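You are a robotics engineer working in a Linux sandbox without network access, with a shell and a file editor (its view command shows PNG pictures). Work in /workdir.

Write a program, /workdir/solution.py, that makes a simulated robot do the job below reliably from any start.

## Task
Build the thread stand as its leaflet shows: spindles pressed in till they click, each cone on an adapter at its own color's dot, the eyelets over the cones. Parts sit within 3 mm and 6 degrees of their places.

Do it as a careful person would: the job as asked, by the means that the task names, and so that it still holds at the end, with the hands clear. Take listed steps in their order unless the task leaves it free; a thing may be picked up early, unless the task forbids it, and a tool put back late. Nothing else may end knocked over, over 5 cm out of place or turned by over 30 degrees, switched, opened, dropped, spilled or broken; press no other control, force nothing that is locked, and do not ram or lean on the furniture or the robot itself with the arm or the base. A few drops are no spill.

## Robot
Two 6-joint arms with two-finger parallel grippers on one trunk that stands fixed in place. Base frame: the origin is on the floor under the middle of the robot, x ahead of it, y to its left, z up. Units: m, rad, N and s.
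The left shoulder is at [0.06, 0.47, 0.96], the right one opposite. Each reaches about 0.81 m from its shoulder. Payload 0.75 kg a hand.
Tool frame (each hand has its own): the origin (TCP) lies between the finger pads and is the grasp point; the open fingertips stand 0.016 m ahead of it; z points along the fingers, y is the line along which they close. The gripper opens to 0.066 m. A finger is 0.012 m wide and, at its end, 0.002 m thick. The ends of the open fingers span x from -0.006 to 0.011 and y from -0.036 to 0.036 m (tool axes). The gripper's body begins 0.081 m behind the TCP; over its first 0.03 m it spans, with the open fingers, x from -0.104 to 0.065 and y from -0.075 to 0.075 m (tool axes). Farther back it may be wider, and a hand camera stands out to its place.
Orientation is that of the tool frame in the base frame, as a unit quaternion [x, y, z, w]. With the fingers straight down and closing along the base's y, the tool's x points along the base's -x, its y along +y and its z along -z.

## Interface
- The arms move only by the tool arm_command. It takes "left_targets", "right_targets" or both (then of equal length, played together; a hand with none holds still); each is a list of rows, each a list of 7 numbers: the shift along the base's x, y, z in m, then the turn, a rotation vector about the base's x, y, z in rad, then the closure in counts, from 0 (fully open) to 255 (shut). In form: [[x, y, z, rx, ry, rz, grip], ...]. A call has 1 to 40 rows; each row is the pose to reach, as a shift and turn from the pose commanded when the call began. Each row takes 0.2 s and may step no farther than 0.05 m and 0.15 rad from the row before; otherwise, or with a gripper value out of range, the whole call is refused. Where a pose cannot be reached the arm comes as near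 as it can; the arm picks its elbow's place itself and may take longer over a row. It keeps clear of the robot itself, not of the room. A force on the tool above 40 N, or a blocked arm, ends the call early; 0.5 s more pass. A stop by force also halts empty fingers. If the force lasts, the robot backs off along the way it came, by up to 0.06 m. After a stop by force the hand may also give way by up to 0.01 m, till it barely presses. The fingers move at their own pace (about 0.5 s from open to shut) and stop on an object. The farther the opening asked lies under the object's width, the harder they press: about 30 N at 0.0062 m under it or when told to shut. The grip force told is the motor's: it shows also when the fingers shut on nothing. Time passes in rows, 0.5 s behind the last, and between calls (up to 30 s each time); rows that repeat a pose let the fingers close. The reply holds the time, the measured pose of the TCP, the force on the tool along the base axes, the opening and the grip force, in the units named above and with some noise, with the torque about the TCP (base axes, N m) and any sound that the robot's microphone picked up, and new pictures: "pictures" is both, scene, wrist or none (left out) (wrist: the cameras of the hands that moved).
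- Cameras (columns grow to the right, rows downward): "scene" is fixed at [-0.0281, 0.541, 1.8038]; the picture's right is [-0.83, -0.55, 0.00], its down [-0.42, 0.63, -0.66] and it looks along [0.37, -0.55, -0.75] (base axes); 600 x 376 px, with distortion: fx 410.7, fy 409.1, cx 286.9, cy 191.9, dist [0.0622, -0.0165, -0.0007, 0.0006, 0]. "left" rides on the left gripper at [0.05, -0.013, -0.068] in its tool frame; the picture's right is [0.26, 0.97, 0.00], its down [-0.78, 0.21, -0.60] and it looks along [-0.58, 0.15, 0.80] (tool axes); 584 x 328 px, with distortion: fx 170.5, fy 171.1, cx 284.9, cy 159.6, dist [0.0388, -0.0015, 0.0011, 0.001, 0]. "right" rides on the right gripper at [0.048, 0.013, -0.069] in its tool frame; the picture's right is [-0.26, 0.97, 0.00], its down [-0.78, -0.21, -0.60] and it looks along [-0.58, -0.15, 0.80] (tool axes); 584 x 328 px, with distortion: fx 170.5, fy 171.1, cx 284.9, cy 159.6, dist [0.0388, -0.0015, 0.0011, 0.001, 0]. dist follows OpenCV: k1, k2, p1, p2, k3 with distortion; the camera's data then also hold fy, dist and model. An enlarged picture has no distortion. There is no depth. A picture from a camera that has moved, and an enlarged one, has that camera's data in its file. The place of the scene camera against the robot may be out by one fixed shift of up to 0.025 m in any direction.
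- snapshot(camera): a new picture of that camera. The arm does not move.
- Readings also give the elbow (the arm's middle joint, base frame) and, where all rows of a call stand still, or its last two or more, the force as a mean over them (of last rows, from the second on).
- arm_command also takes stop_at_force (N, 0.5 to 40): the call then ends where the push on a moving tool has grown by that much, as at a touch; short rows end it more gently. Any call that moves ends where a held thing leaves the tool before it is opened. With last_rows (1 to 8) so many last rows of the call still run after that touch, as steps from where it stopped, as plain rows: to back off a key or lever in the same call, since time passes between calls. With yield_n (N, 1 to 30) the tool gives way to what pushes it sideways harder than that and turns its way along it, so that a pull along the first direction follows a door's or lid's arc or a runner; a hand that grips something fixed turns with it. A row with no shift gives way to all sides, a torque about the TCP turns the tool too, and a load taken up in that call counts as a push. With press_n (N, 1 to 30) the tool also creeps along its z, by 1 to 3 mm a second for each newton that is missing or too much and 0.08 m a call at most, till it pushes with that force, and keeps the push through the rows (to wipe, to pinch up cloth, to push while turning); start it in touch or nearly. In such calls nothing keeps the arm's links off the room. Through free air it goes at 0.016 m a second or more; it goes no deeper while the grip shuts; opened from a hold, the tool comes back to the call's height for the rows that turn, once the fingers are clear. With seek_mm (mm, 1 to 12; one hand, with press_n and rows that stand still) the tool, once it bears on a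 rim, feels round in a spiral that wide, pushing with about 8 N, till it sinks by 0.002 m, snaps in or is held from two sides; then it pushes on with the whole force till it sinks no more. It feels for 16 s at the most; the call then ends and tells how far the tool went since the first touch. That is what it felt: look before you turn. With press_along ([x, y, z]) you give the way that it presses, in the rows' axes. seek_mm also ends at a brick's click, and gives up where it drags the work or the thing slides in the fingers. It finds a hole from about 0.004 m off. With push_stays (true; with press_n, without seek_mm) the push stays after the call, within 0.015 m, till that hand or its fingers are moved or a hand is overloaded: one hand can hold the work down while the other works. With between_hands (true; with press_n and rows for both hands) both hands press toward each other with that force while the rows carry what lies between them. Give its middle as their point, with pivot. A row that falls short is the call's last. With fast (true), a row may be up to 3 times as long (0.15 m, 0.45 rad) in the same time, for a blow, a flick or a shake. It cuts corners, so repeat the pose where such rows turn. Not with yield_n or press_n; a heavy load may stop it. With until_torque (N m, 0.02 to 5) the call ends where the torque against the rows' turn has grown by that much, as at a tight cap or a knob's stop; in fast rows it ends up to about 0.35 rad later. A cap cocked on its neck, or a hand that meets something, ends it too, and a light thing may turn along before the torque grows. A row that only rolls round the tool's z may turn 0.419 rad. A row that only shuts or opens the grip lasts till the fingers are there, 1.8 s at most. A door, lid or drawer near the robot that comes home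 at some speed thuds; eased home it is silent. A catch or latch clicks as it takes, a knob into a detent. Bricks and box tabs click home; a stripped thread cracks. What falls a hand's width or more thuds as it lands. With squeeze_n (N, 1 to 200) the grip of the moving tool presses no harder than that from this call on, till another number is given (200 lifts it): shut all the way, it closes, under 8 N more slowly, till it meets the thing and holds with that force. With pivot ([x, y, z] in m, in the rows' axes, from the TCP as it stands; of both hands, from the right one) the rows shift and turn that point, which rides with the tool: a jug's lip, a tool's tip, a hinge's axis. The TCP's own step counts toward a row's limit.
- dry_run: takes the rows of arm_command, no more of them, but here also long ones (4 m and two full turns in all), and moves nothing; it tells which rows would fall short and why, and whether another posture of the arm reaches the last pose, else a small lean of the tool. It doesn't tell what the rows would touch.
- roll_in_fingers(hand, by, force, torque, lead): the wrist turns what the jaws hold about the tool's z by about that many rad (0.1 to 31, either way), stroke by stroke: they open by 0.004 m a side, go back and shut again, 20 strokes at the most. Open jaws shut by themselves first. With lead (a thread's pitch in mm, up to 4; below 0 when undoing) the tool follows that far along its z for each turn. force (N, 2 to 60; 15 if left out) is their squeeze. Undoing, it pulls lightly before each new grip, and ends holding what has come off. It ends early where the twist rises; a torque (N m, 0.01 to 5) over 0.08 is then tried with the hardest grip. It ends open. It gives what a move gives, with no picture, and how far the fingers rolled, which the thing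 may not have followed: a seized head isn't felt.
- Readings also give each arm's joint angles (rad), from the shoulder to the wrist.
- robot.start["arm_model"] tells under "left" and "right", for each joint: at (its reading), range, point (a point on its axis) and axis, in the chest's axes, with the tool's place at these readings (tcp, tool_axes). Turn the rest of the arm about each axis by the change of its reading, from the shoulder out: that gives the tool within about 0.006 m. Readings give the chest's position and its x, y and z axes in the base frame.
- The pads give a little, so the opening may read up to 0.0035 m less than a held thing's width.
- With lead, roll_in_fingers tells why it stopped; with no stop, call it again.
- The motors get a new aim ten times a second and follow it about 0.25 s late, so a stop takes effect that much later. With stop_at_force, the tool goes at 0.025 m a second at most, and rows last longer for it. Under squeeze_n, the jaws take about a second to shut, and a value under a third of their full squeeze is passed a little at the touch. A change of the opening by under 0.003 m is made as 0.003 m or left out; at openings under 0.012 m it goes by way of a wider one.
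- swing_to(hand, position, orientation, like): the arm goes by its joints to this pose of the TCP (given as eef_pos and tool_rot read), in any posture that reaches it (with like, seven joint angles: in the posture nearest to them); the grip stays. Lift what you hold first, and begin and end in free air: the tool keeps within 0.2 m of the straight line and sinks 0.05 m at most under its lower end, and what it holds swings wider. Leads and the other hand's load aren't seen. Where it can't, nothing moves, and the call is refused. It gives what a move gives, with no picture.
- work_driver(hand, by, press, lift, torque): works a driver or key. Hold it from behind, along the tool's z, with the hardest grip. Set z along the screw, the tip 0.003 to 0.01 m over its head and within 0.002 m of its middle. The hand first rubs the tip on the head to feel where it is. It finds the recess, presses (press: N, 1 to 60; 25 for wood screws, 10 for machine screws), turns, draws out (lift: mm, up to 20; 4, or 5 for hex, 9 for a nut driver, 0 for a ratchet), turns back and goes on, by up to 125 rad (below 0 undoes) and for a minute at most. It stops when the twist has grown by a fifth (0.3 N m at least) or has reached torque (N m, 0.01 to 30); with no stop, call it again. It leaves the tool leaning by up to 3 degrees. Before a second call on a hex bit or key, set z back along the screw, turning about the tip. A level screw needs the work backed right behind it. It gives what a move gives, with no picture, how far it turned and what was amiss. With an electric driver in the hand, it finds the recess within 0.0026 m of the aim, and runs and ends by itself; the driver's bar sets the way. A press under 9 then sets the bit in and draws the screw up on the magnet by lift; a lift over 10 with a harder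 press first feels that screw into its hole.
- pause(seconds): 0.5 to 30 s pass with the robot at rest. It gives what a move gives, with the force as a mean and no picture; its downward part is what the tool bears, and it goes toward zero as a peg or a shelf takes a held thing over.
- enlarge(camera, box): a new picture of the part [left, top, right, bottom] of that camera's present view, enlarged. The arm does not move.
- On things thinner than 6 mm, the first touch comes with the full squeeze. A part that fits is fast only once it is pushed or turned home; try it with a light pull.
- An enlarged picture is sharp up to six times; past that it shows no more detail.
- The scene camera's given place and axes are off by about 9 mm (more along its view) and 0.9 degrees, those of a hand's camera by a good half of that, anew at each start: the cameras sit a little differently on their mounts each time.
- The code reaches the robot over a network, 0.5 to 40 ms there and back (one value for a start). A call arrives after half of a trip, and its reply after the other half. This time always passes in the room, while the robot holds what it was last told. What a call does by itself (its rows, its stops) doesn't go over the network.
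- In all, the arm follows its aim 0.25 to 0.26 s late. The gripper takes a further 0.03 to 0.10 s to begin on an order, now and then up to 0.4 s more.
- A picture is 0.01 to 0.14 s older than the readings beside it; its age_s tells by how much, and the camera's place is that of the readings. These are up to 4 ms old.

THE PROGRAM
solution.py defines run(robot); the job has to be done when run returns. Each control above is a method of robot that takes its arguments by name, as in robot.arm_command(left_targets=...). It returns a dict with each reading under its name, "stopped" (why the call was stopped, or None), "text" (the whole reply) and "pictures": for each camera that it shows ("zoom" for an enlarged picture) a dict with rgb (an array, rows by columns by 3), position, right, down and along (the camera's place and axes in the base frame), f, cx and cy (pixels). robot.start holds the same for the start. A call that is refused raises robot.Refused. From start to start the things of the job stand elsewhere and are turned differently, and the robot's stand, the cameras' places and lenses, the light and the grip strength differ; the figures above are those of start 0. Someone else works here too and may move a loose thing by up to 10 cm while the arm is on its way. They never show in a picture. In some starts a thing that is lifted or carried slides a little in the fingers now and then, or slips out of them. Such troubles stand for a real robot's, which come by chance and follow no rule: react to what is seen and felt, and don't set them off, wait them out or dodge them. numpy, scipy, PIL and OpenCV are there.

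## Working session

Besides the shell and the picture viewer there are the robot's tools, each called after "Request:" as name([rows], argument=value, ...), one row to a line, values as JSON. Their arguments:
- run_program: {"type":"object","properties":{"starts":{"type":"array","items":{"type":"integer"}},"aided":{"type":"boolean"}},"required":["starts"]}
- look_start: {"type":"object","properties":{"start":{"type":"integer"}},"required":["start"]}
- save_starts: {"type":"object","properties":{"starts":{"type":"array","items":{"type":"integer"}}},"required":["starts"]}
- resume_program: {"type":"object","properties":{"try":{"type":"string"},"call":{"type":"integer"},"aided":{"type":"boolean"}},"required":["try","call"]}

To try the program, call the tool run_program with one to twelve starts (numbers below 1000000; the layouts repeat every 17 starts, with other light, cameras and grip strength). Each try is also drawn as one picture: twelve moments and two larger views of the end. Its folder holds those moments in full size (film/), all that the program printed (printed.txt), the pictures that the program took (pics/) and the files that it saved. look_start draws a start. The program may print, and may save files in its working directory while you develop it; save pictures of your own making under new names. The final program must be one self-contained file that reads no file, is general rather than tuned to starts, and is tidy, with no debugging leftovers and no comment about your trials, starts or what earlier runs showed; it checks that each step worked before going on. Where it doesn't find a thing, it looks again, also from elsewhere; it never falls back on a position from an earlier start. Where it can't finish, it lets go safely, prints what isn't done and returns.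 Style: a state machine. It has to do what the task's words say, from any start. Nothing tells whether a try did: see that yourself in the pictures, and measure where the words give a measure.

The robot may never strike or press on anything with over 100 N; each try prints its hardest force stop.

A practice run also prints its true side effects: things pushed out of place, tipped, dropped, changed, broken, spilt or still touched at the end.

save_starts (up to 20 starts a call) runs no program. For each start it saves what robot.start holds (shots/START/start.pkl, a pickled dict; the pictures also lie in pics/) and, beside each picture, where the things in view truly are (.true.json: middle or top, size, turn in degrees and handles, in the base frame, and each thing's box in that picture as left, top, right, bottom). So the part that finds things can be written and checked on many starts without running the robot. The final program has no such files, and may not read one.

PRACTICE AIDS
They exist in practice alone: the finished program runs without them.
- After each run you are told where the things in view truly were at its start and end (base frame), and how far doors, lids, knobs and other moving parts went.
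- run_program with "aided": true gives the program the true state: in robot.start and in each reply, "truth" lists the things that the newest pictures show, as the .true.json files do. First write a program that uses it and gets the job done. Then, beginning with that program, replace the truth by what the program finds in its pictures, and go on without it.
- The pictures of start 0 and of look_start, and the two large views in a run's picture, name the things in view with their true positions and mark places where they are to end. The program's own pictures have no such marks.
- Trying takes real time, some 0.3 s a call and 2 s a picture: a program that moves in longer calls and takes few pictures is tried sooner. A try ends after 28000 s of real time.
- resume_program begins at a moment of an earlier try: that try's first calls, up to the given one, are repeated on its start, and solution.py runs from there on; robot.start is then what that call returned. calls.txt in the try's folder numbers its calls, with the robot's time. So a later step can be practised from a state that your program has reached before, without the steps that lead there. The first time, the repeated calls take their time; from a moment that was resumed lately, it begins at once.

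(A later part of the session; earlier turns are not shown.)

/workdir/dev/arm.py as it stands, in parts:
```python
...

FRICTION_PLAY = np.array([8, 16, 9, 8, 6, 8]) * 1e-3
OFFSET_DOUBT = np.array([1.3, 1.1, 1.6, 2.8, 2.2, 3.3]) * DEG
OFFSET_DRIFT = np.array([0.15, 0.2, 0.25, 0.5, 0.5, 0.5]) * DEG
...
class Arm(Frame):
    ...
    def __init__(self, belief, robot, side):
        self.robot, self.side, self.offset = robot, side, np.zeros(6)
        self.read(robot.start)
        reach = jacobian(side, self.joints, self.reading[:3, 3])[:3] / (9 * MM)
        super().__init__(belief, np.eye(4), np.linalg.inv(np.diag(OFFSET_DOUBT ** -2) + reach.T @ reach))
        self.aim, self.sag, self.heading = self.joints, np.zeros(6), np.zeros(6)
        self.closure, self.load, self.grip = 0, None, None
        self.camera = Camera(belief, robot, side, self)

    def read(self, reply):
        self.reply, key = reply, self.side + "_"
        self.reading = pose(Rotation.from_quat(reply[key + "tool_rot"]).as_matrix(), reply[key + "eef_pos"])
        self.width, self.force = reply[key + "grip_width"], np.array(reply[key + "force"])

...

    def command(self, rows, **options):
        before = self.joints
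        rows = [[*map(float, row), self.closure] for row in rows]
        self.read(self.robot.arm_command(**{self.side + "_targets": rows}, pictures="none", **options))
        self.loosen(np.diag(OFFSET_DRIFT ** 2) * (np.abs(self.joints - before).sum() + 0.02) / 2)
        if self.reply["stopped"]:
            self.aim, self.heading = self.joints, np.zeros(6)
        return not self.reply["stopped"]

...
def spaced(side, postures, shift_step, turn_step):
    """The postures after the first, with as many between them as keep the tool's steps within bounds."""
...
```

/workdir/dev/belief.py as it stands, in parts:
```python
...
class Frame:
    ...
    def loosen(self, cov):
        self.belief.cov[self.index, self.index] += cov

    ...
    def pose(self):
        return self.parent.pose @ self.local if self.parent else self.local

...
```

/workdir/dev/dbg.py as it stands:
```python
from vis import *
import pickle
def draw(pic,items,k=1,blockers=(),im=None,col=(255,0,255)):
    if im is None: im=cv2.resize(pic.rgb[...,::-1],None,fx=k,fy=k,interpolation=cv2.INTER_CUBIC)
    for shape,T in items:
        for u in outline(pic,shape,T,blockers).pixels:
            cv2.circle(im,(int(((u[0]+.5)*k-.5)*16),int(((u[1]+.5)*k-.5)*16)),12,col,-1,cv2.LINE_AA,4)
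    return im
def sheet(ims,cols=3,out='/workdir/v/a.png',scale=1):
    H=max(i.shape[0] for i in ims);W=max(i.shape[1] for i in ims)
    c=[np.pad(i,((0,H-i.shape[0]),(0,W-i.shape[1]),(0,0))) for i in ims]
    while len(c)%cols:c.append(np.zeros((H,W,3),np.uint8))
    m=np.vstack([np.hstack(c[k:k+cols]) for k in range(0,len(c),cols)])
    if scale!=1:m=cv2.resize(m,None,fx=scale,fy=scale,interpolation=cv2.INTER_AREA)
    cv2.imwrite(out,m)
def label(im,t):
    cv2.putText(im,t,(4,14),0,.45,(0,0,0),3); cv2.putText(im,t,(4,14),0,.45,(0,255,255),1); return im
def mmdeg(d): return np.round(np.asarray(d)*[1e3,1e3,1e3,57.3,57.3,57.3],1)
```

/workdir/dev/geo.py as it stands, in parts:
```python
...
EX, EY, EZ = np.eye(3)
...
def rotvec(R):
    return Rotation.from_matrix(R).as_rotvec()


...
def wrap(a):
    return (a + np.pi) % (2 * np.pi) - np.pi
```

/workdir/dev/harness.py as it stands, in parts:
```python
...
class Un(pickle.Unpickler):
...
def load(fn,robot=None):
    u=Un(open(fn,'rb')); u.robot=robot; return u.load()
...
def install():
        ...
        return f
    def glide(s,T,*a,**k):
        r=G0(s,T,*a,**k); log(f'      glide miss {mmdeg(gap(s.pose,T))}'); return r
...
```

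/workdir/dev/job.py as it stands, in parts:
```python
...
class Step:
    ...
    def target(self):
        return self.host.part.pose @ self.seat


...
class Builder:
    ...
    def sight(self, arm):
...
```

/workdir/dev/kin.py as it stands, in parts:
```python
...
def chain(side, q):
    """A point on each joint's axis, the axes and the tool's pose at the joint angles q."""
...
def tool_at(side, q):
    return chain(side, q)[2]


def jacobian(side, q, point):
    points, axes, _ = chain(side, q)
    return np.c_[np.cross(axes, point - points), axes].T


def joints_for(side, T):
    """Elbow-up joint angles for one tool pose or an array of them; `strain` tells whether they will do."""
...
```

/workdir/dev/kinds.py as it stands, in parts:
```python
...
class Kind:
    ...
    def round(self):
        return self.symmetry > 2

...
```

```bash
cd /workdir/dev && cat > g1.py <<'EOF'
from kin import *
np.set_printoptions(precision=2,suppress=True,linewidth=200)
def loadsag(fn):
    out=[]
    for l in open(fn):
        p=l.split(); v=np.array(p[3:],float)
        out.append(dict(side=p[0],call=int(p[1]),free=int(p[2]),aim=v[:6],q=v[6:12],h=v[12:18],q0=v[18:24],F=v[24:27],T=v[27:30]))
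    return out
if __name__=='__main__':
  for run in ('015_start5','015_start16','015_start2'):
    D=loadsag(f'../runs/{run}/sag.txt')
    for side in ('left','right'):
        d=[x for x in D if x['side']==side]
        E=np.array([x['aim']-x['q'] for x in d]); Q=np.array([x['q'] for x in d]); H=np.array([x['h'] for x in d])
        tau=np.array([jacobian(side,x['q'],tool_at(side,x['q'])[:3,3]).T@np.r_[x['F'],x['T']] for x in d])
        print(run,side,len(d))
        print(' mean E',E.mean(0)*1e3,' sd',E.std(0)*1e3)
        for j in range(6):
            # gravity features
            a1,a2=Q[:,1],Q[:,1]+Q[:,2]
            tz=np.array([chain(side,q)[2][:3,2] for q in Q]); ax=np.array([chain(side,q)[1][j] for q in Q]); tx=np.array([chain(side,q)[2][:3,0] for q in Q])
            g=lambda v:(np.cross(v,-EZ)*ax).sum(1)
            pts=np.array([chain(side,q)[0] for q in Q])
            feats=[np.ones(len(d)),H[:,j]]
            if j==1: feats+=[g(pts[:,2]-pts[:,1])]
            if j in(1,2): feats+=[g(pts[:,3]-pts[:,2])]
            if j>0: feats+=[g(tz)*.2,g(tx)*.2]
            X=np.array(feats).T
            c,*_=np.linalg.lstsq(X,E[:,j],rcond=1e-3); r=E[:,j]-X@c
            X2=np.c_[X,E[:,j]]; c2,*_=np.linalg.lstsq(X2,tau[:,j],rcond=1e-4); r2=tau[:,j]-X2@c2
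            print('  j',j,'E:',c*1e3,'res %.1f'%(r.std()*1e3),'| tau:',c2,'res %.3f sd %.3f'%(r2.std(),tau[:,j].std()))
EOF
python g1.py
```

```text
015_start5 left 58
 mean E [-11.43 -19.9   37.6   23.78 -20.54 -18.92]  sd [15.02 19.7  29.36 36.22 27.18 38.57]
  j 0 E: [-12.04   5.91] res 13.8 | tau: [ 0.05 -0.32  1.67] res 0.433 sd 0.532
  j 1 E: [-138.49    7.34  -91.9   423.8    89.76  -46.74] res 8.7 | tau: [-0.06 -0.49  1.32  0.54 -0.13  1.04 -8.84] res 0.619 sd 0.849
  j 2 E: [ 217.68    5.73 -644.81 -134.84   38.15] res 17.6 | tau: [ 2.23 -0.89 -6.23 -1.14  1.23 -6.65] res 0.638 sd 1.149
  j 3 E: [  19.87    2.93  -90.14 -224.14] res 22.5 | tau: [ 0.04 -0.04  0.73 -0.06  0.74] res 0.248 sd 0.260
  j 4 E: [  -5.58   -2.22 -133.33  -24.82] res 26.0 | tau: [ 0.1  -0.    0.42  2.41 -2.64] res 0.763 sd 0.780
  j 5 E: [-14.63   6.42   0.   228.87] res 25.5 | tau: [-0.   -0.04 -0.    0.02  0.01] res 0.033 sd 0.050
015_start5 right 58
 mean E [  7.86 -14.16  14.61 -15.43 -13.81  10.9 ]  sd [17.07 11.69 19.84 30.13 18.23 25.69]
  j 0 E: [7.93 2.  ] res 17.0 | tau: [ 0.04 -0.19 -2.13] res 0.402 sd 0.448
  j 1 E: [-64.93   7.32 -62.94 174.82  46.36   3.22] res 7.7 | tau: [ 0.54 -0.27 -0.12 -2.01  2.79 -0.16 12.81] res 0.697 sd 0.745
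  j 2 E: [ 116.13    8.43 -371.22  -81.15  -44.09] res 14.7 | tau: [-0.   -1.12 -0.92  4.2  -1.88 -9.48] res 0.539 sd 1.326
  j 3 E: [ -19.04    2.92  -84.08 -213.91] res 20.4 | tau: [-0.    0.06  0.63  0.14  0.33] res 0.226 sd 0.238
  j 4 E: [-11.42   0.68 -24.78 -21.25] res 18.1 | tau: [-0.42 -0.14  4.08 -1.81 -0.68] res 0.838 sd 0.865
  j 5 E: [ 15.31   3.82   0.   162.51] res 18.3 | tau: [ 0.01 -0.04 -0.   -0.04 -0.06] res 0.037 sd 0.052
015_start16 left 58
 mean E [ -1.02 -11.26   1.64   0.82  -4.02   1.56]  sd [10.24 11.2  15.69 31.27 11.22 25.58]
  j 0 E: [-0.02  4.15] res 9.4 | tau: [ 0.08 -0.12 -3.27] res 0.519 sd 0.537
  j 1 E: [-17.41   8.53 -28.97  14.16  -2.42 -60.3 ] res 4.8 | tau: [ -0.09  -0.19   0.35  -1.01   0.05  -1.3  -23.69] res 0.521 sd 0.660
  j 2 E: [  58.5     6.21 -204.28  -11.78   40.16] res 10.7 | tau: [ 0.36 -0.91 -0.93 -0.07  0.54 -8.22] res 0.548 sd 1.099
  j 3 E: [   1.45    2.72  -42.46 -228.54] res 18.0 | tau: [-0.02 -0.01  0.23 -0.12 -1.02] res 0.195 sd 0.199
  j 4 E: [  5.23   2.24 -97.5  -35.85] res 7.9 | tau: [ 0.33  0.21 -1.15  3.43 10.67] res 0.768 sd 0.822
  j 5 E: [  3.85   4.7    0.   150.28] res 17.0 | tau: [ 0.   -0.05  0.    0.02  0.33] res 0.032 sd 0.056
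015_start16 right 58
 mean E [  4.12 -13.63  10.42 -10.13  -8.35   7.57]  sd [10.89 12.34 20.41 28.4  17.4  24.29]
  j 0 E: [3.85 3.92] res 10.2 | tau: [ 0.01 -0.09 -9.2 ] res 0.458 sd 0.485
  j 1 E: [-48.92   8.57 -91.87 126.84 -14.46 -57.5 ] res 7.5 | tau: [  0.64  -0.21   1.22  -2.09  -0.56   0.17 -17.63] res 0.702 sd 0.803
  j 2 E: [  78.8     7.52 -256.02  -12.94   -1.3 ] res 16.3 | tau: [-0.21 -1.34  1.18 -0.66  0.54  8.7 ] res 0.574 sd 1.408
  j 3 E: [  -8.89    4.14  -80.24 -204.21] res 13.1 | tau: [ 0.01 -0.05  0.15  0.32 -0.02] res 0.305 sd 0.312
  j 4 E: [ -12.51    1.84  -19.84 -126.57] res 15.4 | tau: [-0.18  0.01  1.32  0.43 -4.97] res 0.930 sd 0.942
  j 5 E: [  4.14   4.34   0.   156.35] res 14.1 | tau: [ 0.   -0.05  0.   -0.04  0.31] res 0.032 sd 0.059
015_start2 left 58
 mean E [  0.57 -15.48  16.73   3.15  -3.6    0.41]  sd [10.57 13.55 24.33 31.03 15.91 29.82]
  j 0 E: [0.89 4.72] res 9.5 | tau: [-0.   -0.01 -6.2 ] res 0.468 sd 0.474
  j 1 E: [-78.48   8.77 -44.69 216.15  -6.26 -96.94] res 6.3 | tau: [ -0.64  -0.13   1.51   1.73  -1.09  -1.21 -11.85] res 0.559 sd 0.613
  j 2 E: [ 184.64    8.97 -557.84 -102.78  152.25] res 14.9 | tau: [-2.06 -0.89  6.39  1.26 -1.65  8.05] res 0.657 sd 1.046
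  j 3 E: [   4.09    5.61 -111.8  -157.9 ] res 20.4 | tau: [ 0.01 -0.07  0.46 -0.08  1.43] res 0.214 sd 0.227
  j 4 E: [ -15.28    0.04   66.12 -125.52] res 13.9 | tau: [ 0.46  0.09 -2.42  1.67  1.34] res 0.868 sd 0.879
  j 5 E: [  0.88   3.35   0.   201.63] res 19.3 | tau: [-0.   -0.04  0.   -0.02  0.26] res 0.037 sd 0.054
015_start2 right 58
 mean E [ -2.29 -17.74  17.26   1.79 -10.64 -11.4 ]  sd [14.03 14.94 21.94 31.89 16.31 25.73]
  j 0 E: [-1.6   4.98] res 13.1 | tau: [ 0.07 -0.08  3.55] res 0.549 sd 0.555
  j 1 E: [ -30.37    7.91  -50.4    65.13  -29.83 -104.85] res 6.2 | tau: [ -0.27  -0.37   0.06  -0.32   3.12  -0.39 -15.02] res 0.487 sd 0.699
  j 2 E: [  55.11    4.52 -130.84  -33.02  140.89] res 12.2 | tau: [  0.51  -0.61  -1.72   3.63   3.07 -11.06] res 0.588 sd 0.935
  j 3 E: [ -10.68    4.54 -108.27 -222.86] res 16.2 | tau: [-0.01  0.03  0.81 -0.58 -1.43] res 0.206 sd 0.220
  j 4 E: [ -16.73    0.22   28.23 -110.04] res 15.1 | tau: [-0.14 -0.1   2.56  0.83 -8.11] res 0.790 sd 0.821
  j 5 E: [-11.14   6.73   0.    73.79] res 22.8 | tau: [ 0.   -0.04  0.    0.03  0.12] res 0.029 sd 0.050
```

```bash
cd /workdir/dev && cat > g2.py <<'EOF'
from g1 import *
from scipy.optimize import least_squares
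def feats(side,q,h):
    pts,ax,T=chain(side,q); g=lambda v:np.cross(v,-EZ)@ax.T
    X=np.zeros((6,18)); 
    up,fo,tz,tx=g(pts[2]-pts[1]),g(pts[3]-pts[2]),g(T[:3,2]*.2),g(T[:3,0]*.2)
    X[range(6),range(6)]=h
    X[1,6:10]=up[1],fo[1],tz[1],tx[1]; X[2,10:13]=fo[2],tz[2],tx[2]; X[3,13:15]=tz[3],tx[3]; X[4,15:17]=tz[4],tx[4]; X[5,17]=tx[5]
    return X
if __name__=='__main__':
  for run in ('015_start5','015_start16','015_start2'):
    D=loadsag(f'../runs/{run}/sag.txt')
    for side in ('left','right'):
        d=[x for x in D if x['side']==side]
        A=np.array([tool_at(side,x['aim']) for x in d]); Q=np.array([x['q'] for x in d]); X=np.array([feats(side,x['q'],x['h']) for x in d])
        def true_aim(p):
            B=A@pose(rot(p[3:6])); B[:,:3,3]+=p[:3]; return joints_for(side,B)
        def res(p): return (wrap(true_aim(p)-Q)-X@p[6:]).ravel()
        s=least_squares(res,np.zeros(24),loss='soft_l1',f_scale=.004); r=res(s.x).reshape(-1,6)
        T0=tool_at(side,d[0]['q0'])
        print(run,side,'p0',T0[:3,3]*1e3,'rot0',rotvec(T0[:3,:3].T@np.diag([-1,1,-1]))*1e3,'off',s.x[:6]*1e3,'cmd0',(T0[:3,3]+s.x[:3])*1e3)
        print('   fric',s.x[6:12]*1e3,'grav',s.x[12:]*1e3,'\n   res',r.std(0)*1e3)
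        E=wrap(true_aim(s.x)-Q)
        tau=np.array([jacobian(side,x['q'],tool_at(side,x['q'])[:3,3]).T@np.r_[x['F'],x['T']] for x in d])
        print('   tau/res',[ '%.1f(%.2f)'%(np.polyfit(r[:,j],tau[:,j],1)[0],np.corrcoef(r[:,j],tau[:,j])[0,1]) for j in range(6)])
EOF
python g2.py
```

```text
015_start5 left p0 [ 281.9   68.5 1122.3] rot0 [ 18.   -12.    -3.99] off [ -0.86   1.97   9.07  19.21 -11.65  -0.23] cmd0 [ 281.04   70.47 1131.37]
   fric [6.25 7.5  6.98 2.84 2.77 4.32] grav [-52.36 -34.11 -15.4  -13.26 -32.04  -1.01  -4.87 -41.43 -19.58 -34.54  -4.51  15.04] 
   res [2.83 4.36 5.09 4.24 3.54 4.74]
   tau/res ['13.3(0.07)', '-39.9(-0.21)', '-22.1(-0.10)', '2.1(0.03)', '-71.0(-0.32)', '-1.8(-0.17)']
015_start5 right p0 [ 287.2 -207.5 1158.2] rot0 [-14. -12.   2.] off [ -0.57  -0.8    5.66 -14.05 -11.08  -0.21] cmd0 [ 286.63 -208.3  1163.86]
   fric [4.27 7.05 7.89 3.18 1.94 4.8 ] grav [-51.3  -34.75  -3.31  -1.78 -14.96 -40.84  11.08 -46.67  -0.13 -37.35  -4.16   6.7 ] 
   res [4.38 2.87 4.12 6.18 4.26 4.86]
   tau/res ['-8.8(-0.09)', '-6.5(-0.03)', '-7.7(-0.02)', '0.4(0.01)', '-20.4(-0.10)', '-0.8(-0.07)']
015_start16 left p0 [ 300.2  469.9 1156.3] rot0 [  2. -16.   4.] off [ -1.16   1.06   3.97   1.73 -14.83  -0.09] cmd0 [ 299.04  470.96 1160.27]
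   fric [3.61 8.07 6.45 3.6  2.36 4.31] grav [-43.09 -53.97   2.97 -14.7  -11.39 -32.02  19.35 -38.25  -5.63 -24.12 -15.96   2.16] 
   res [3.4  3.97 5.93 6.18 4.29 5.43]
   tau/res ['-26.8(-0.17)', '-37.8(-0.23)', '-10.8(-0.06)', '-10.7(-0.33)', '25.0(0.13)', '1.0(0.10)']
015_start16 right p0 [ 304.3 -287.3 1147.6] rot0 [-10.   -14.     1.99] off [ -0.11  -0.29   4.75  -9.26 -14.95  -0.31] cmd0 [ 304.19 -287.59 1152.35]
   fric [4.56 7.65 7.46 3.85 2.6  3.87] grav [-54.72 -21.9  -32.25   8.62 -42.82   5.42 -20.13 -46.66   5.11 -39.24  -6.67  -0.86] 
   res [4.28 4.04 5.3  4.73 4.38 4.62]
   tau/res ['-20.7(-0.18)', '-43.9(-0.22)', '-5.3(-0.02)', '0.8(0.01)', '-34.0(-0.16)', '0.2(0.02)']
015_start2 left p0 [ 396.5  471.5 1117.7] rot0 [ -2. -20.  -0.] off [ -0.24  -0.51   5.98  -0.57 -21.5   -0.5 ] cmd0 [ 396.26  470.99 1123.68]
   fric [4.77 8.63 6.84 4.68 2.24 4.46] grav [-46.67 -29.43 -16.81  -4.43 -31.39 -17.6   10.83 -45.43  16.88 -21.98   1.18  -2.36] 
   res [3.15 4.09 5.31 4.17 4.39 4.92]
   tau/res ['-4.8(-0.03)', '-20.3(-0.14)', '22.9(0.12)', '2.1(0.04)', '-48.4(-0.24)', '0.2(0.02)']
015_start2 right p0 [ 350.3 -315.9 1124.7] rot0 [ -8.   -15.99   2.  ] off [ -0.86  -0.44   5.55  -7.85 -17.87   1.17] cmd0 [ 349.44 -316.34 1130.25]
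   fric [5.03 7.21 4.4  3.03 1.28 6.11] grav [-53.69 -26.8  -22.53  -7.22 -37.37  -8.2   -8.64 -42.24   8.37 -30.35  14.12  -9.08] 
   res [4.93 5.23 7.68 5.4  5.02 4.66]
   tau/res ['-14.7(-0.13)', '-45.5(-0.34)', '-2.7(-0.02)', '11.8(0.29)', '-37.0(-0.23)', '-1.3(-0.13)']
```

```bash
cd /workdir && ls runs/014_start16/st runs/013_start16/st runs/013_start5/st; tail -45 runs/014_start16/log.txt | cut -c1-220; head -50 runs/014_start16/printed.txt | cut -c1-250
```

```text
runs/013_start16/st:
0000_SURVEY.pkl
0021_NEXT_STEP.pkl
0021_PICK.pkl
0032_SEAT.pkl
0046_zend.pkl

runs/013_start5/st:
0000_SURVEY.pkl
0020_NEXT_STEP.pkl
0020_PICK.pkl
0030_PASS.pkl
0039_RECOVER.pkl
0039_zend.pkl

runs/014_start16/st:
0032_SEAT.pkl
0077_zend.pkl
   #50 right spindle sh0.83 cov0.70 sup137 d[ 0.1 -0.1 -0.1  0.4 -0.1  0.4]
   #51 scene base sh0.77 cov0.99 sup63 d[-0.  -0.  -0.1  0.   0.   0. ]
   #51 scene spindle sh0.87 cov0.98 sup65 d[ 0.1 -0.2 -0.1 -0.1  0.   0. ]
#52 r 2 rows g255  F[0.2 1.4 2.3] w9.6  
      glide miss [-0.3 -0.2  2.1  0.1 -0.  -0. ]
#53 r 3 rows g255  F[0.4 1.3 1. ] w9.6  
#54 r 2 rows g255  F[-1.3  0.4  4.6] w9.6  
      glide miss [-0.2  0.1  4.2  0.3 -0.5  0.2]
#55 r 3 rows g255  F[-1.5  0.   4.7] w9.6  
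#56 r 3 rows g255  F[-5.4 -2.9  7.7] w9.6  
      glide miss [ 0.1  0.2  7.2  0.4 -0.7  0.1]
#57 r 3 rows g255  F[-4.5 -1.8  7.4] w9.6  
   #58 right base sh0.85 cov0.61 sup143 d[ 0.3 -0.   0.2  0.   0.   0. ]
   #58 right spindle sh0.85 cov0.65 sup137 d[-0.1  0.  -0.1  0.9 -0.2 -0.3]
   #59 scene base sh0.79 cov0.99 sup70 d[-0.   0.  -0.2  0.   0.  -0. ]
   #59 scene spindle sh0.85 cov0.97 sup66 d[ 0.3 -0.1 -0.1 -0.2  0.1 -0.1]
#60 r 4 rows g255  F[-2.6 -1.3  7.8] w9.6  
      glide miss [-0.2 -0.2 10.2  0.2 -0.8 -0. ]
#61 r 3 rows g255  F[-2.9 -1.6  8.5] w9.6  
#62 r 5 rows g255  F[-7.5 -6.3 10.7] w9.6  
      glide miss [-0.2 -0.1 13.   0.1 -1.5  0.2]
#63 r 3 rows g255  F[-7.8 -7.2 12. ] w9.6  
#64 r 6 rows g255  F[-8.9 -7.  14.4] w9.6  
      glide miss [ 0.6 -0.1 16.4  0.7 -1.8  0.1]
#65 r 3 rows g255  F[-9.2 -7.  14.6] w9.6  
   #66 right base sh0.85 cov0.67 sup138 d[-0.1  0.4  0.1 -0.1 -0.  -0. ]
   #66 right spindle sh0.73 cov0.76 sup111 d[-0.1  0.3 -0.5  3.2 -0.7 -1. ]
   #67 scene base sh0.79 cov0.99 sup71 d[-0.   0.  -0.1 -0.  -0.  -0. ]
   #67 scene spindle sh0.78 cov0.97 sup67 d[ 0.6  0.1 -0.2 -0.3  0.3 -0.4]
#68 r 8 rows g255  F[-6.8 -5.2 15.3] w9.4  
      glide miss [ 1.4  0.1 20.2  0.3 -2.3  0.1]
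#69 r 3 rows g255  F[-7.6 -5.5 14.6] w9.4  
#70 r 9 rows g255  F[-9.8 -7.5 18. ] w9.4  
      glide miss [ 1.3 -0.2 25.   0.7 -2.9 -0.2]
#71 r 3 rows g255  F[-10.3  -7.7  17.2] w9.4  
#72 r 10 rows g255  F[-11.2  -7.5  20.6] w9.6  
      glide miss [ 1.4 -0.1 29.9  1.2 -3.3 -0.2]
#73 r 3 rows g255  F[-12.5  -7.9  21.6] w9.6  
   #74 right base sh0.74 cov0.73 sup82 d[-0.3 -0.2  0.1  0.  -0.1 -0. ]
   #74 right spindle FAILED
   #75 scene base sh0.81 cov0.98 sup86 d[ 0.   0.  -0.2 -0.  -0.   0. ]
   #75 scene spindle sh0.63 cov0.99 sup58 d[ 1.9 -0.2  0.1  0.4  2.6 -4. ]
#76 r 2 rows g158  F[-1.2 -2.4 13.4] w25.8  heard: snap
#77 r 5 rows g158  F[ 2.9  3.6 -2.6] w25.6  
      glide miss [-0.2 -3.9 -2.4 -0.6  0.2 -0.4]
8 [-1.   0.2  9.   0.1  0.1] [0.74, 0.31, 2.17] [[0.491, -0.117, 0.962]]
5 [-0.6  0.2  6.7  0.3 -0.1] [0.46, 0.87, 2.27] [[0.492, -0.118, 0.96]]
2 [-0.4 -0.2  3.5 -0.2 -0.2] [-2.03, -2.53, 1.4] [[0.492, -0.118, 0.957]]
   seen [ 0.5 -0.4  3.3  0.2  0.1]
0 [-0.4 -0.2  1.8  0.1 -0.1] [0.25, 0.56, 1.81] [[0.492, -0.118, 0.955]]
-3 [ 0.1  0.3  1.2  0.4 -0.4] [-1.81, 0.03, 5.04] [[0.492, -0.117, 0.955]]
-6 [ 0.4  0.4  1.2  0.5 -0.7] [-4.55, -2.0, 7.19] [[0.492, -0.117, 0.955]]
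   seen [0.7 0.2 1.5 0.  0.5]
-9 [ 0.4 -0.1  1.2  0.2 -1.1] [-3.18, -2.13, 8.17] [[0.492, -0.117, 0.955]]
-12 [ 0.7 -0.   1.1  0.4 -1.4] [-7.32, -6.54, 11.05] [[0.492, -0.117, 0.955]]
-16 [ 1.7  0.2  0.5  0.9 -1.7] [-8.29, -7.2, 13.7] [[0.493, -0.117, 0.954]]
   seen [ 1.2  0.2  1.2 -0.3  2.2]
-20 [ 2.5  0.2  0.3  0.6 -2.4] [-7.73, -5.71, 15.02] [[0.494, -0.117, 0.955]]
-25 [ 2.7  0.2  0.1  1.1 -2.7] [-9.93, -7.53, 17.36] [[0.494, -0.117, 0.954]]
-30 [ 3.1  0.5  0.   1.6 -3.1] [-11.99, -7.85, 20.31] [[0.494, -0.117, 0.955]]
   seen [ 2.6 -0.6  0.8 -1.9 -0.3]
done 1 calls 77 wall 76 cpu 3
```

```bash
cd /workdir/dev && python - <<'EOF'
s=open('arm.py').read()
s=s.replace('''FRICTION_PLAY = np.array([8, 16, 9, 8, 6, 8]) * 1e-3
''','''STIFFNESS = np.array([43, 265, 227, 10.4, 37, 10.4])
FRICTION = np.array([4.7, 7.7, 6.7, 3.5, 2.2, 4.6]) * 1e-3
# How far each joint gives to gravity for each metre that upper arm, forearm and hand reach out from it.
DROOP = np.array([(0, 50, 0, 0, 0, 0), (0, 33, 29, 0, 0, 0), (0, 14, 16, 43, 31, 0)]) * 1e-3
''')
s=s.replace('''        self.aim, self.sag, self.heading = self.joints, np.zeros(6), np.zeros(6)
''','''        self.heading = np.zeros(6)
        self.aim = self.aim_for(self.posture)
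''')
old=s[s.index('    def command('):s.index('    def glide(')]
new='''    def aim_for(self, q):
        """What to ask of the soft joints so that they come to the true posture q."""
        points, axes, tool = chain(self.side, q)
        links = np.diff(np.r_[points[1:4], [tool[:3, 3]]], axis=0)
        return q - self.offset + (DROOP * (np.cross(links, EZ) @ axes.T)).sum(0) + self.heading * FRICTION

    def command(self, rows, **options):
        before = self.joints
        rows = [[*map(float, row), self.closure] for row in rows]
        self.read(self.robot.arm_command(**{self.side + "_targets": rows}, pictures="none", **options))
        self.loosen(np.diag(OFFSET_DRIFT ** 2) * (np.abs(self.joints - before).sum() + 0.02) / 2)
        if self.reply["stopped"]:
            self.heading = np.zeros(6)
            self.aim = self.aim_for(self.posture)
        return not self.reply["stopped"]

    def send(self, aims, **options):
        aims = spaced(self.side, [self.aim, *aims], 0.045, 0.14)
        for k in range(0, len(aims), 40):
            start, self.aim = tool_at(self.side, self.aim), aims[k:k + 40][-1]
            if not self.command([gap(tool_at(self.side, q), start) for q in aims[k:k + 40]], **options):
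                return False
        return True

    def follow(self, postures, free=True, **options):
        """Go through closely spaced true postures; `free` says that they end with nothing touched."""
        aims, last = [], self.posture
        for q in postures:
            moves = np.abs(q - last) > 0.0008
            self.heading, last = np.where(moves, np.sign(q - last), self.heading), np.where(moves, q, last)
            aims.append(self.aim_for(q))
        arrived = self.send(aims, **options)
        if free:
            self.aim = self.aim_for(self.posture)
        return arrived

    def push(self, q, point, force):
        """Aim so far past the posture q that a point of the hand bears on what it touches with just this force."""
        J = jacobian(self.side, q, point)
        self.heading = np.sign(np.linalg.solve(J, np.r_[force, 0, 0, 0]).round(6))
        return self.send(np.linspace(self.aim, self.aim_for(q) + force @ J[:3] / STIFFNESS, 4)[1:])

'''
s=s.replace(old,new)
open('arm.py','w').write(s)
EOF
cat > ../solution.py <<'EOF'
import sys; sys.path.insert(0,'/workdir/dev')
import harness
from harness import *
def insert(s,arm,tool):
    R=harness.REC
    arm.glide(tool(0.001),0.004,free=False)
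    q=joints_for(arm.side,tool(0.0)); P=s.step.target[:3,3]
    q=arm.posture
    for F in (5,10,14,18,22,26,30):
        ok=arm.push(q,P,-EZ*F); t=arm.reply['text']
        r=R.arm_command(right_targets=[[0,0,0,0,0,0,arm.closure]]*3,pictures='none'); t+=r['text']
        print(F,mmdeg(gap(arm.load.pose,s.step.target@inv(s.step.target)@arm.load.pose*0+tool(0)@arm.load.local)),r['right_mean force'],r['right_ft_torque'],'snap' in t,ok)
        if 'snap' in t or not ok: break
    arm.push(arm.posture,P,-EZ*0)
    print('relaxed',arm.force,arm.reply['text'][-80:])
    s.sight(arm); print('seen',mmdeg(gap(arm.load.pose,tool(0)@arm.load.local)))
Builder.insert=insert
def run(robot):
    def tweak(b):
        for a in b.bench.arms: a.aim=a.aim_for(a.posture)
    harness.run(robot,resume=('013_start16',32),until=lambda b:sum(1 for s in b.steps if s.part)>=4,tweak=tweak)
EOF
```

```text
(no output)
```

Request:
resume_program(try="013_start16", call=32, aided=true)

```text
start 16: the program ran to its end; ended at 169 s after 71 calls; force stops 1, the hardest at 43 N; side effects: threads spindle3 is still touched; picture: runs/016_start16/film.png
truly, at the start (base frame, m): thread stand base middle [0.512, -0.216, 0.928], turned -87.0 degrees; cone adapter middle [0.36, -0.062, 0.922], turned -110.0 degrees; red thread cone middle [0.357, -0.533, 0.95], turned 26.0 degrees; cone adapter middle [0.42, -0.224, 0.922], turned -107.0 degrees; yellow thread cone middle [0.444, -0.402, 0.95], turned -109.0 degrees; cone adapter middle [0.336, -0.155, 0.922], turned -41.0 degrees; green thread cone middle [0.365, -0.448, 0.95], turned -97.0 degrees; cone adapter middle [0.355, -0.288, 0.922], turned 52.0 degrees; blue thread cone middle [0.461, -0.5, 0.95], turned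 -5.0 degrees; flat mast middle [0.417, 0.023, 0.994], turned -85.0 degrees; thread guide bar middle [0.542, -0.519, 0.917], turned -92.0 degrees; cone spindle middle [0.357, 0.224, 0.922], turned -143.0 degrees; cone spindle middle [0.401, 0.192, 0.963], turned -85.0 degrees; cone spindle middle [0.407, 0.135, 0.963], turned -85.0 degrees; cone spindle middle [0.339, -0.015, 0.922], turned 71.0 degrees; thread stand leaflet middle [0.694, -0.24, 1.042], turned -90.0 degrees
truly, at the end (base frame, m): thread stand base middle [0.512, -0.216, 0.928], turned -86.0 degrees; cone adapter middle [0.36, -0.062, 0.922], turned -110.0 degrees; red thread cone middle [0.357, -0.533, 0.95], turned 26.0 degrees; cone adapter middle [0.42, -0.224, 0.922], turned -107.0 degrees; yellow thread cone middle [0.444, -0.402, 0.95], turned -109.0 degrees; cone adapter middle [0.336, -0.155, 0.922], turned -41.0 degrees; green thread cone middle [0.365, -0.448, 0.95], turned -97.0 degrees; cone adapter middle [0.355, -0.288, 0.922], turned 52.0 degrees; blue thread cone middle [0.461, -0.5, 0.95], turned -5.0 degrees; flat mast middle [0.417, 0.024, 0.994], turned -85.0 degrees; thread guide bar middle [0.542, -0.519, 0.917], turned -92.0 degrees; cone spindle middle [0.357, 0.224, 0.922], turned -143.0 degrees; cone spindle middle [0.496, -0.183, 0.955], turned -165.0 degrees; cone spindle middle [0.492, -0.118, 0.954], turned -102.0 degrees; cone spindle middle [0.39, 0.085, 1.063], turned -46.0 degrees; spindle rack middle [0.406, 0.141, 0.923], turned -85.0 degrees
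truly, parts that move: glue drawer slides from 0 (shut) to 320 (open) mm: 0 at the start, 0 to 0 on the way, 0 at the end
5 [-0.9 -0.5  0.8  0.6  1.  -0.8] [1.21, 0.03, 6.47] [-0.04, -0.13, 0.03] False True
10 [-1.9 -1.   0.7  2.   2.4 -1.6] [4.4, 1.81, 11.87] [-0.1, -0.22, -0.03] False True
14 [-2.5 -0.7  0.4  3.3  3.4 -2.5] [8.2, 3.06, 15.18] [-0.29, -0.24, 0.03] True True
relaxed [ 1.6  0.2 -1.7] 6]
chest axes: [[1.0, 0.0, -0.0001], [0.0, 1.0, -0.0001], [0.0001, 0.0001, 1.0]]
seen [-1.2  1.  -0.2  3.2  3.7 -1.9]
5 [-4.1  1.9  9.8  1.8  0.1 -0.6] [2.11, 2.37, 12.5] [-0.06, -0.16, -0.03] False True
10 [-11.1   4.4   3.5   3.8   2.1  -1.5] [1.38, 1.56, 19.71] [-0.15, -0.07, 0.05] False True
14 [-11.6   4.5   3.4   5.3   2.8  -2.4] [4.35, 0.63, 26.98] [-0.09, -0.25, 0.04] False True
18 [-11.8   5.3  -0.3   7.3   4.1  -3.2] [11.62, 4.21, 30.28] [-0.08, -0.47, 0.07] False True
22 [-12.1   6.3  -0.3   9.7   5.1  -4. ] [0.71, 0.58, -0.19] [0.08, 0.02, 0.02] False False
relaxed [1.2 1.  0.5] .0, 0.0], [0.0, 1.0, 0.0], [0.0, 0.0, 1.0]]
stops so far: 1, the hardest at 43 N
seen [-10.5   5.7   0.1   9.7   5.   -4. ]
pass: the spindle is not in the hand
done 2 calls 103 wall 129 cpu 16
```

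```bash
cd /workdir && cut -c1-200 runs/016_start16/log.txt | sed -n 1,175p
```

```text
== call 32 SEAT spindle done 0 wall 0 cpu 0
#33 r 40 rows g255  F[-3.8 -4.1 -1.4] w9.6  
#34 r 6 rows g255  F[0.2 0.9 2.5] w9.6  
      travel 4 legs miss [-0.8 -0.6  7.5  0.2 -0.3 -0.1] q[ 0.91  0.34  1.69 -1.3   0.75  1.72] off[ 0.86  0.25 -0.02 -0.57 -1.1   2.04]
   #35 right base sh0.88 cov0.98 sup139 d[-1.3 -1.7  0.8 -0.1 -0.1 -0.2]
   #35 right spindle sh0.79 cov0.78 sup134 d[ 0.  -0.   0.  -0.  -0.   0.1]
   #36 scene base sh0.82 cov0.89 sup76 d[-0.1 -0.1 -0.7  0.   0.   0. ]
   #36 scene spindle sh0.80 cov0.97 sup57 d[-0.1  0.2  0.2  0.   0.1 -0. ]
#37 r 5 rows g255  F[0.3 0.9 2.9] w9.6  
      glide miss [-1.2 -0.3 -0.8  0.4 -0.1  0. ]
   #38 right base sh0.82 cov0.96 sup141 d[ 0.7  0.7  0.1 -0.1  0.   0. ]
   #38 right spindle sh0.86 cov0.77 sup146 d[ 0. -0.  0.  0. -0.  0.]
   #39 scene base sh0.75 cov0.97 sup54 d[-0.  -0.  -0.3  0.  -0.   0. ]
   #39 scene spindle sh0.86 cov0.98 sup60 d[ 0.1 -0.1 -0.1 -0.   0.  -0. ]
#40 r 1 rows g255  F[-3.5 -4.   1.2] w9.6  
      glide miss [-0.2 -1.9 -2.6 -0.4  0.2 -0.3]
   #41 right base sh0.80 cov0.89 sup135 d[ 0.1  0.3 -0.  -0.  -0.1  0. ]
   #41 right spindle sh0.82 cov0.75 sup139 d[ 0. -0.  0.  0. -0.  0.]
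   #42 scene base sh0.79 cov0.98 sup60 d[ 0.  -0.  -0.3  0.   0.   0. ]
   #42 scene spindle sh0.81 cov0.98 sup57 d[ 0.  -0.3 -0.2 -0.  -0.   0.1]
#43 r 3 rows g255  F[-0.2 -1.   1.8] w9.6  
      glide miss [ 1.2  0.7  6.2 -0.2 -0.3  0.2]
#44 r 3 rows g255  F[ 0.4 -0.1  7.4] w9.6  
#45 r 3 rows g255  F[ 1.4 -1.1  6.1] w9.6  
#46 r 3 rows g255  F[ 4.9  2.7 11.8] w9.6  
#47 r 3 rows g255  F[ 4.5  1.4 12.3] w9.6  
#48 r 3 rows g255  F[ 4.2  0.7 18.6] w9.6  
#49 r 3 rows g255  F[ 8.   3.8 15.8] w9.8  heard: snap
#50 r 3 rows g255  F[ 1.6  0.2 -1.7] w9.8  
   #51 right base sh0.71 cov0.90 sup121 d[-0.4  0.4 -0.4 -0.  -0.1 -0. ]
   #51 right spindle FAILED
   #52 scene base sh0.79 cov0.99 sup58 d[ 0.   0.  -0.1  0.  -0.  -0. ]
   #52 scene spindle sh0.53 cov0.92 sup36 d[ 0.1 -0.  -0.  -0.  -0.   0. ]
#53 r 2 rows g158  F[ 0.1 -0.8 -0.8] w24.8  
#54 r 5 rows g158  F[ 5.8  5.5 -0.8] w24.8  
      glide miss [ 1.   1.7 -1.  -0.2 -0.1 -0. ]
== call 54 NEXT_STEP spindle done 1 wall 33 cpu 2
== call 54 PICK spindle done 1 wall 33 cpu 2
#55 r 20 rows g158  F[-0.1  0.6  2.1] w24.8  
      travel 3 legs miss [-0.8 -0.3  7.   0.4 -0.1 -0. ] q[ 1.17  0.68  1.08 -0.64  0.45  0.72] off[ 0.79  0.19 -0.14 -0.36 -1.31  1.79]
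#56 r 2 rows g158  F[-0.5  1.8  1.8] w24.8  
   #57 right rack sh0.85 cov0.40 sup104 d[ 2.5  0.9  0.3 -0.2  0.1  0.4]
   #57 right spindle sh0.95 cov0.33 sup91 d[-0.4 -0.6  0.1 -0.   0.  -0.1]
   #57 right spindle sh0.92 cov0.67 sup121 d[ 0.3  0.1 -0.  -0.   0.  -0. ]
#58 r 3 rows g158  F[ -4.6 -10.   -0.4] w24.8  
      glide miss [-1.  -0.8 -2.6 -0.2  0.   0.4]
   #59 right spindle sh0.88 cov0.54 sup164 d[0.7 0.1 0.3 0.  0.  0.1]
#60 r 5 rows g158  F[ -4.5 -11.4  -0.8] w24.8  
      glide miss [ 0.2  0.5  0.   0.1  0.2 -0.2]
#61 r 2 rows g255  F[-2.3 -4.4  0.2] w9.1  
#62 r 4 rows g255  F[-3.9 -9.4 -1.6] w9.1  
      glide miss [ 0.3  0.1 -6.6 -0.3  0.   0.3]
   #63 right spindle sh0.86 cov0.49 sup156 d[-0.3 -0.4 -1.2 -0.2  0.1 -0.3]
== call 63 SEAT spindle done 1 wall 53 cpu 9
#64 r 40 rows g255  F[-3.  -3.7 -2.5] w9.3  
#65 r 10 rows g255  F[-4.2 -5.5 -0.1] w9.3  
      travel 3 legs miss [ 0.3 -0.1  3.2 -0.1 -0.  -0.2] q[ 0.9   0.46  1.51 -1.13  1.23  1.81] off[ 0.67  0.2  -0.04 -0.35 -0.98  1.56]
   #66 right base sh0.91 cov0.64 sup167 d[-1.6 -1.5  2.2  0.  -0.  -0.5]
   #66 right spindle FAILED
   #67 scene base sh0.76 cov0.92 sup94 d[ 0.   0.  -0.4 -0.  -0.  -0. ]
   #67 scene spindle sh0.82 cov0.88 sup18 d[-0.  -0.  -0.1 -0.   0.  -0. ]
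#68 r 4 rows g255  F[0.9 0.8 2.2] w9.3  
      glide miss [ 1.   0.7  1.6  0.3 -0.3 -0.3]
   #69 right base sh0.84 cov0.75 sup187 d[-1.3  0.5 -0.5  0.1 -0.1 -0.2]
   #69 right spindle FAILED
   #70 scene base sh0.79 cov0.91 sup109 d[-0.   0.  -0.2 -0.  -0.  -0. ]
   #70 scene spindle FAILED
#71 r 2 rows g255  F[1.2 0.2 0.8] w9.3  
      glide miss [ 0.7  1.1 -0.4  0.1  0.1  0.4]
   #72 right base sh0.82 cov0.77 sup187 d[-0.   0.4  0.1 -0.   0.   0. ]
   #72 right spindle FAILED
   #73 scene base sh0.81 cov0.92 sup126 d[ 0.   0.  -0.2 -0.  -0.  -0. ]
   #73 scene spindle FAILED
#74 r 4 rows g255  F[-1.3 -0.3  8.2] w9.3  
      glide miss [ 0.1  0.8  9.6 -0.  -0.9  0.3]
#75 r 3 rows g255  F[ 1.7  3.5 13.6] w9.1  
#76 r 3 rows g255  F[ 2.5  2.3 12.3] w9.1  
#77 r 3 rows g255  F[ 2.2  1.  18.9] w9.0  
#78 r 3 rows g255  F[ 2.4  2.  18.9] w9.0  
#79 r 3 rows g255  F[ 4.8  0.8 26.9] w9.1  
#80 r 3 rows g255  F[ 4.5  1.4 26.7] w9.1  
#81 r 3 rows g255  F[12.1  4.7 30.3] w9.3  
#82 r 3 rows g255  F[11.7  3.1 29.7] w9.3  
#83 r 3 rows g255  F[-0.3  0.  -1.4] w9.6 stopped in row 3 (right hand): the force on the tool passed its limit at 43 N (the readings are from after the stop); the commanded pose is now the measured o
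#84 r 3 rows g255  F[ 1.2  0.  -0.1] w9.6  stops so far: 1, the hardest at 43 N
#85 r 3 rows g255  F[1.2 1.  0.5] w9.6  stops so far: 1, the hardest at 43 N
   #86 right base sh0.81 cov0.70 sup140 d[ 0.  -0.  -0.1  0.   0.1 -0. ]
   #86 right spindle FAILED
   #87 scene base sh0.81 cov0.87 sup130 d[ 0.   0.  -0.1 -0.  -0.  -0. ]
#88 r 2 rows g158  F[0.1 0.1 0.1] w25.6  stops so far: 1, the hardest at 43 N
#89 r 5 rows g158  F[-0.6  0.5 -3. ] w25.6  stops so far: 1, the hardest at 43 N
      glide miss [-1.3 -1.  -4.8 -0.7  0.3 -0.2]
== call 89 NEXT_STEP spindle done 2 wall 92 cpu 10
== call 89 PICK spindle done 2 wall 92 cpu 10
#90 r 21 rows g158  F[2.2 1.2 3.7] w25.6  stops so far: 1, the hardest at 43 N
      travel 1 legs miss [ 1.2 -0.6  3.6  0.1 -0.1 -0.2] q[-0.02 -0.62  1.74  0.01  1.88 -0.04] off[ 0.89  0.22 -0.23 -0.54 -1.1   2.12]
#91 l 40 rows g0  F[-4.   7.7 -3.8] w65.9  stops so far: 1, the hardest at 43 N
#92 l 6 rows g0  F[-5.3 10.2 -2.3] w65.9  stops so far: 1, the hardest at 43 N
      travel 2 legs miss [ 0.4 -1.2  3.3 -0.3 -0.6  0.1] q[-1.08  0.76  0.64  0.04  1.68  2.46] off[ 0.96 -0.11  0.2  -0.47  0.95  4.91]
#93 l 2 rows g158  F[-2.7  4.8 -1.1] w24.6  stops so far: 1, the hardest at 43 N
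   #94 left adapter sh0.91 cov0.70 sup95 d[-4.4 -1.4  0.2 -0.8  0.5 -0.7]
   #94 left adapter sh0.89 cov0.90 sup113 d[ 0.   1.1 -0.1 -0.1 -0.1  0.5]
   #94 left spindle sh0.95 cov0.76 sup112 d[-0.4  0.1 -0.5 -0.  -0.1  0.1]
#95 l 3 rows g158  F[ 2.3 -3.2  1.1] w24.6  stops so far: 1, the hardest at 43 N
      glide miss [ 1.3  1.3 -4.3  0.1  0.3 -0. ]
   #96 left spindle sh0.93 cov0.44 sup145 d[-0.2 -0.5 -0.3  0.1 -0.  -0. ]
#97 l 4 rows g158  F[ 1.9 -2.5  1.4] w24.6  stops so far: 1, the hardest at 43 N
      glide miss [-0.7  0.3 -1.4  0.1 -0.   0. ]
#98 l 2 rows g255  F[-1.6  2.9 -0.8] w9.6  stops so far: 1, the hardest at 43 N
#99 l 4 rows g255  F[-3.7  8.5 -2.3] w9.6  stops so far: 1, the hardest at 43 N
      glide miss [-1.2  1.2  0.7  0.2 -0.3  0. ]
   #100 left spindle sh0.90 cov0.33 sup78 d[ 0.3 -1.   0.2  0.2  0.1 -0. ]
== call 100 PASS spindle done 2 wall 115 cpu 15
#101 l 40 rows g255  F[ 0.9 -1.1  2. ] w9.4  stops so far: 1, the hardest at 43 N
#102 l 13 rows g255  F[-1.  -0.2  1. ] w9.4  stops so far: 1, the hardest at 43 N
      travel 2 legs miss [ 1.   2.1  1.3  0.5 -0.3 -0.3] q[-0.47  0.2   1.81 -1.49  1.09 -0.57] off[ 0.18 -0.14  0.3   0.13  0.44  4.46]
   #103 left spindle FAILED
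== call 103 RECOVER spindle done 2 wall 129 cpu 16
```

```bash
cd /workdir/dev && cat ov.py && python - <<'EOF'
import cv2,numpy as np
ims=[cv2.imread(f'../runs/016_start16/ov/{n:03d}.jpg') for n in (51,63,66,72,100,103)]
ims=[cv2.resize(i,(584,328)) for i in ims]
cv2.imwrite('v/a.png',np.vstack([np.hstack(ims[k:k+2]) for k in (0,2,4)]))
EOF
```

```text
"""ov.py RUN COLS SCALE n n n... (or a-b) -> v/a.png"""
import sys,glob,cv2
from dbg import sheet
run=sorted(glob.glob(f'/workdir/runs/{sys.argv[1]}*'))[0]; fs=[]
for a in sys.argv[4:]:
    lo,hi=(a.split('-')*2)[:2]
    fs+=[f for f in sorted(glob.glob(run+'/ov/*.jpg')) if int(lo)<=int(f.split('/')[-1][:-4])<=int(hi)]
ims=[cv2.imread(f) for f in fs]; ims=[cv2.resize(i,None,fx=600/i.shape[1],fy=600/i.shape[1],interpolation=cv2.INTER_AREA) if i.shape[1]>600 and len(ims)>2 else i for i in ims]
sheet(ims,int(sys.argv[2]),scale=float(sys.argv[3]))
```

View /workdir/dev/v/a.png

```text
The path /workdir/dev/v/a.png does not exist. Please provide a valid path.
```

```bash
cd /workdir/dev && cat dbg.py; python ov.py 016 2 1 51 63 66 72 100 103; ls /workdir/v | head
```

```text
from vis import *
import pickle
def draw(pic,items,k=1,blockers=(),im=None,col=(255,0,255)):
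    if im is None: im=cv2.resize(pic.rgb[...,::-1],None,fx=k,fy=k,interpolation=cv2.INTER_CUBIC)
    for shape,T in items:
        for u in outline(pic,shape,T,blockers).pixels:
            cv2.circle(im,(int(((u[0]+.5)*k-.5)*16),int(((u[1]+.5)*k-.5)*16)),12,col,-1,cv2.LINE_AA,4)
    return im
def sheet(ims,cols=3,out='/workdir/v/a.png',scale=1):
    H=max(i.shape[0] for i in ims);W=max(i.shape[1] for i in ims)
    c=[np.pad(i,((0,H-i.shape[0]),(0,W-i.shape[1]),(0,0))) for i in ims]
    while len(c)%cols:c.append(np.zeros((H,W,3),np.uint8))
    m=np.vstack([np.hstack(c[k:k+cols]) for k in range(0,len(c),cols)])
    if scale!=1:m=cv2.resize(m,None,fx=scale,fy=scale,interpolation=cv2.INTER_AREA)
    cv2.imwrite(out,m)
def label(im,t):
    cv2.putText(im,t,(4,14),0,.45,(0,0,0),3); cv2.putText(im,t,(4,14),0,.45,(0,255,255),1); return im
def mmdeg(d): return np.round(np.asarray(d)*[1e3,1e3,1e3,57.3,57.3,57.3],1)
a.png
b.png
m0.png
m1.png
m2.png
```

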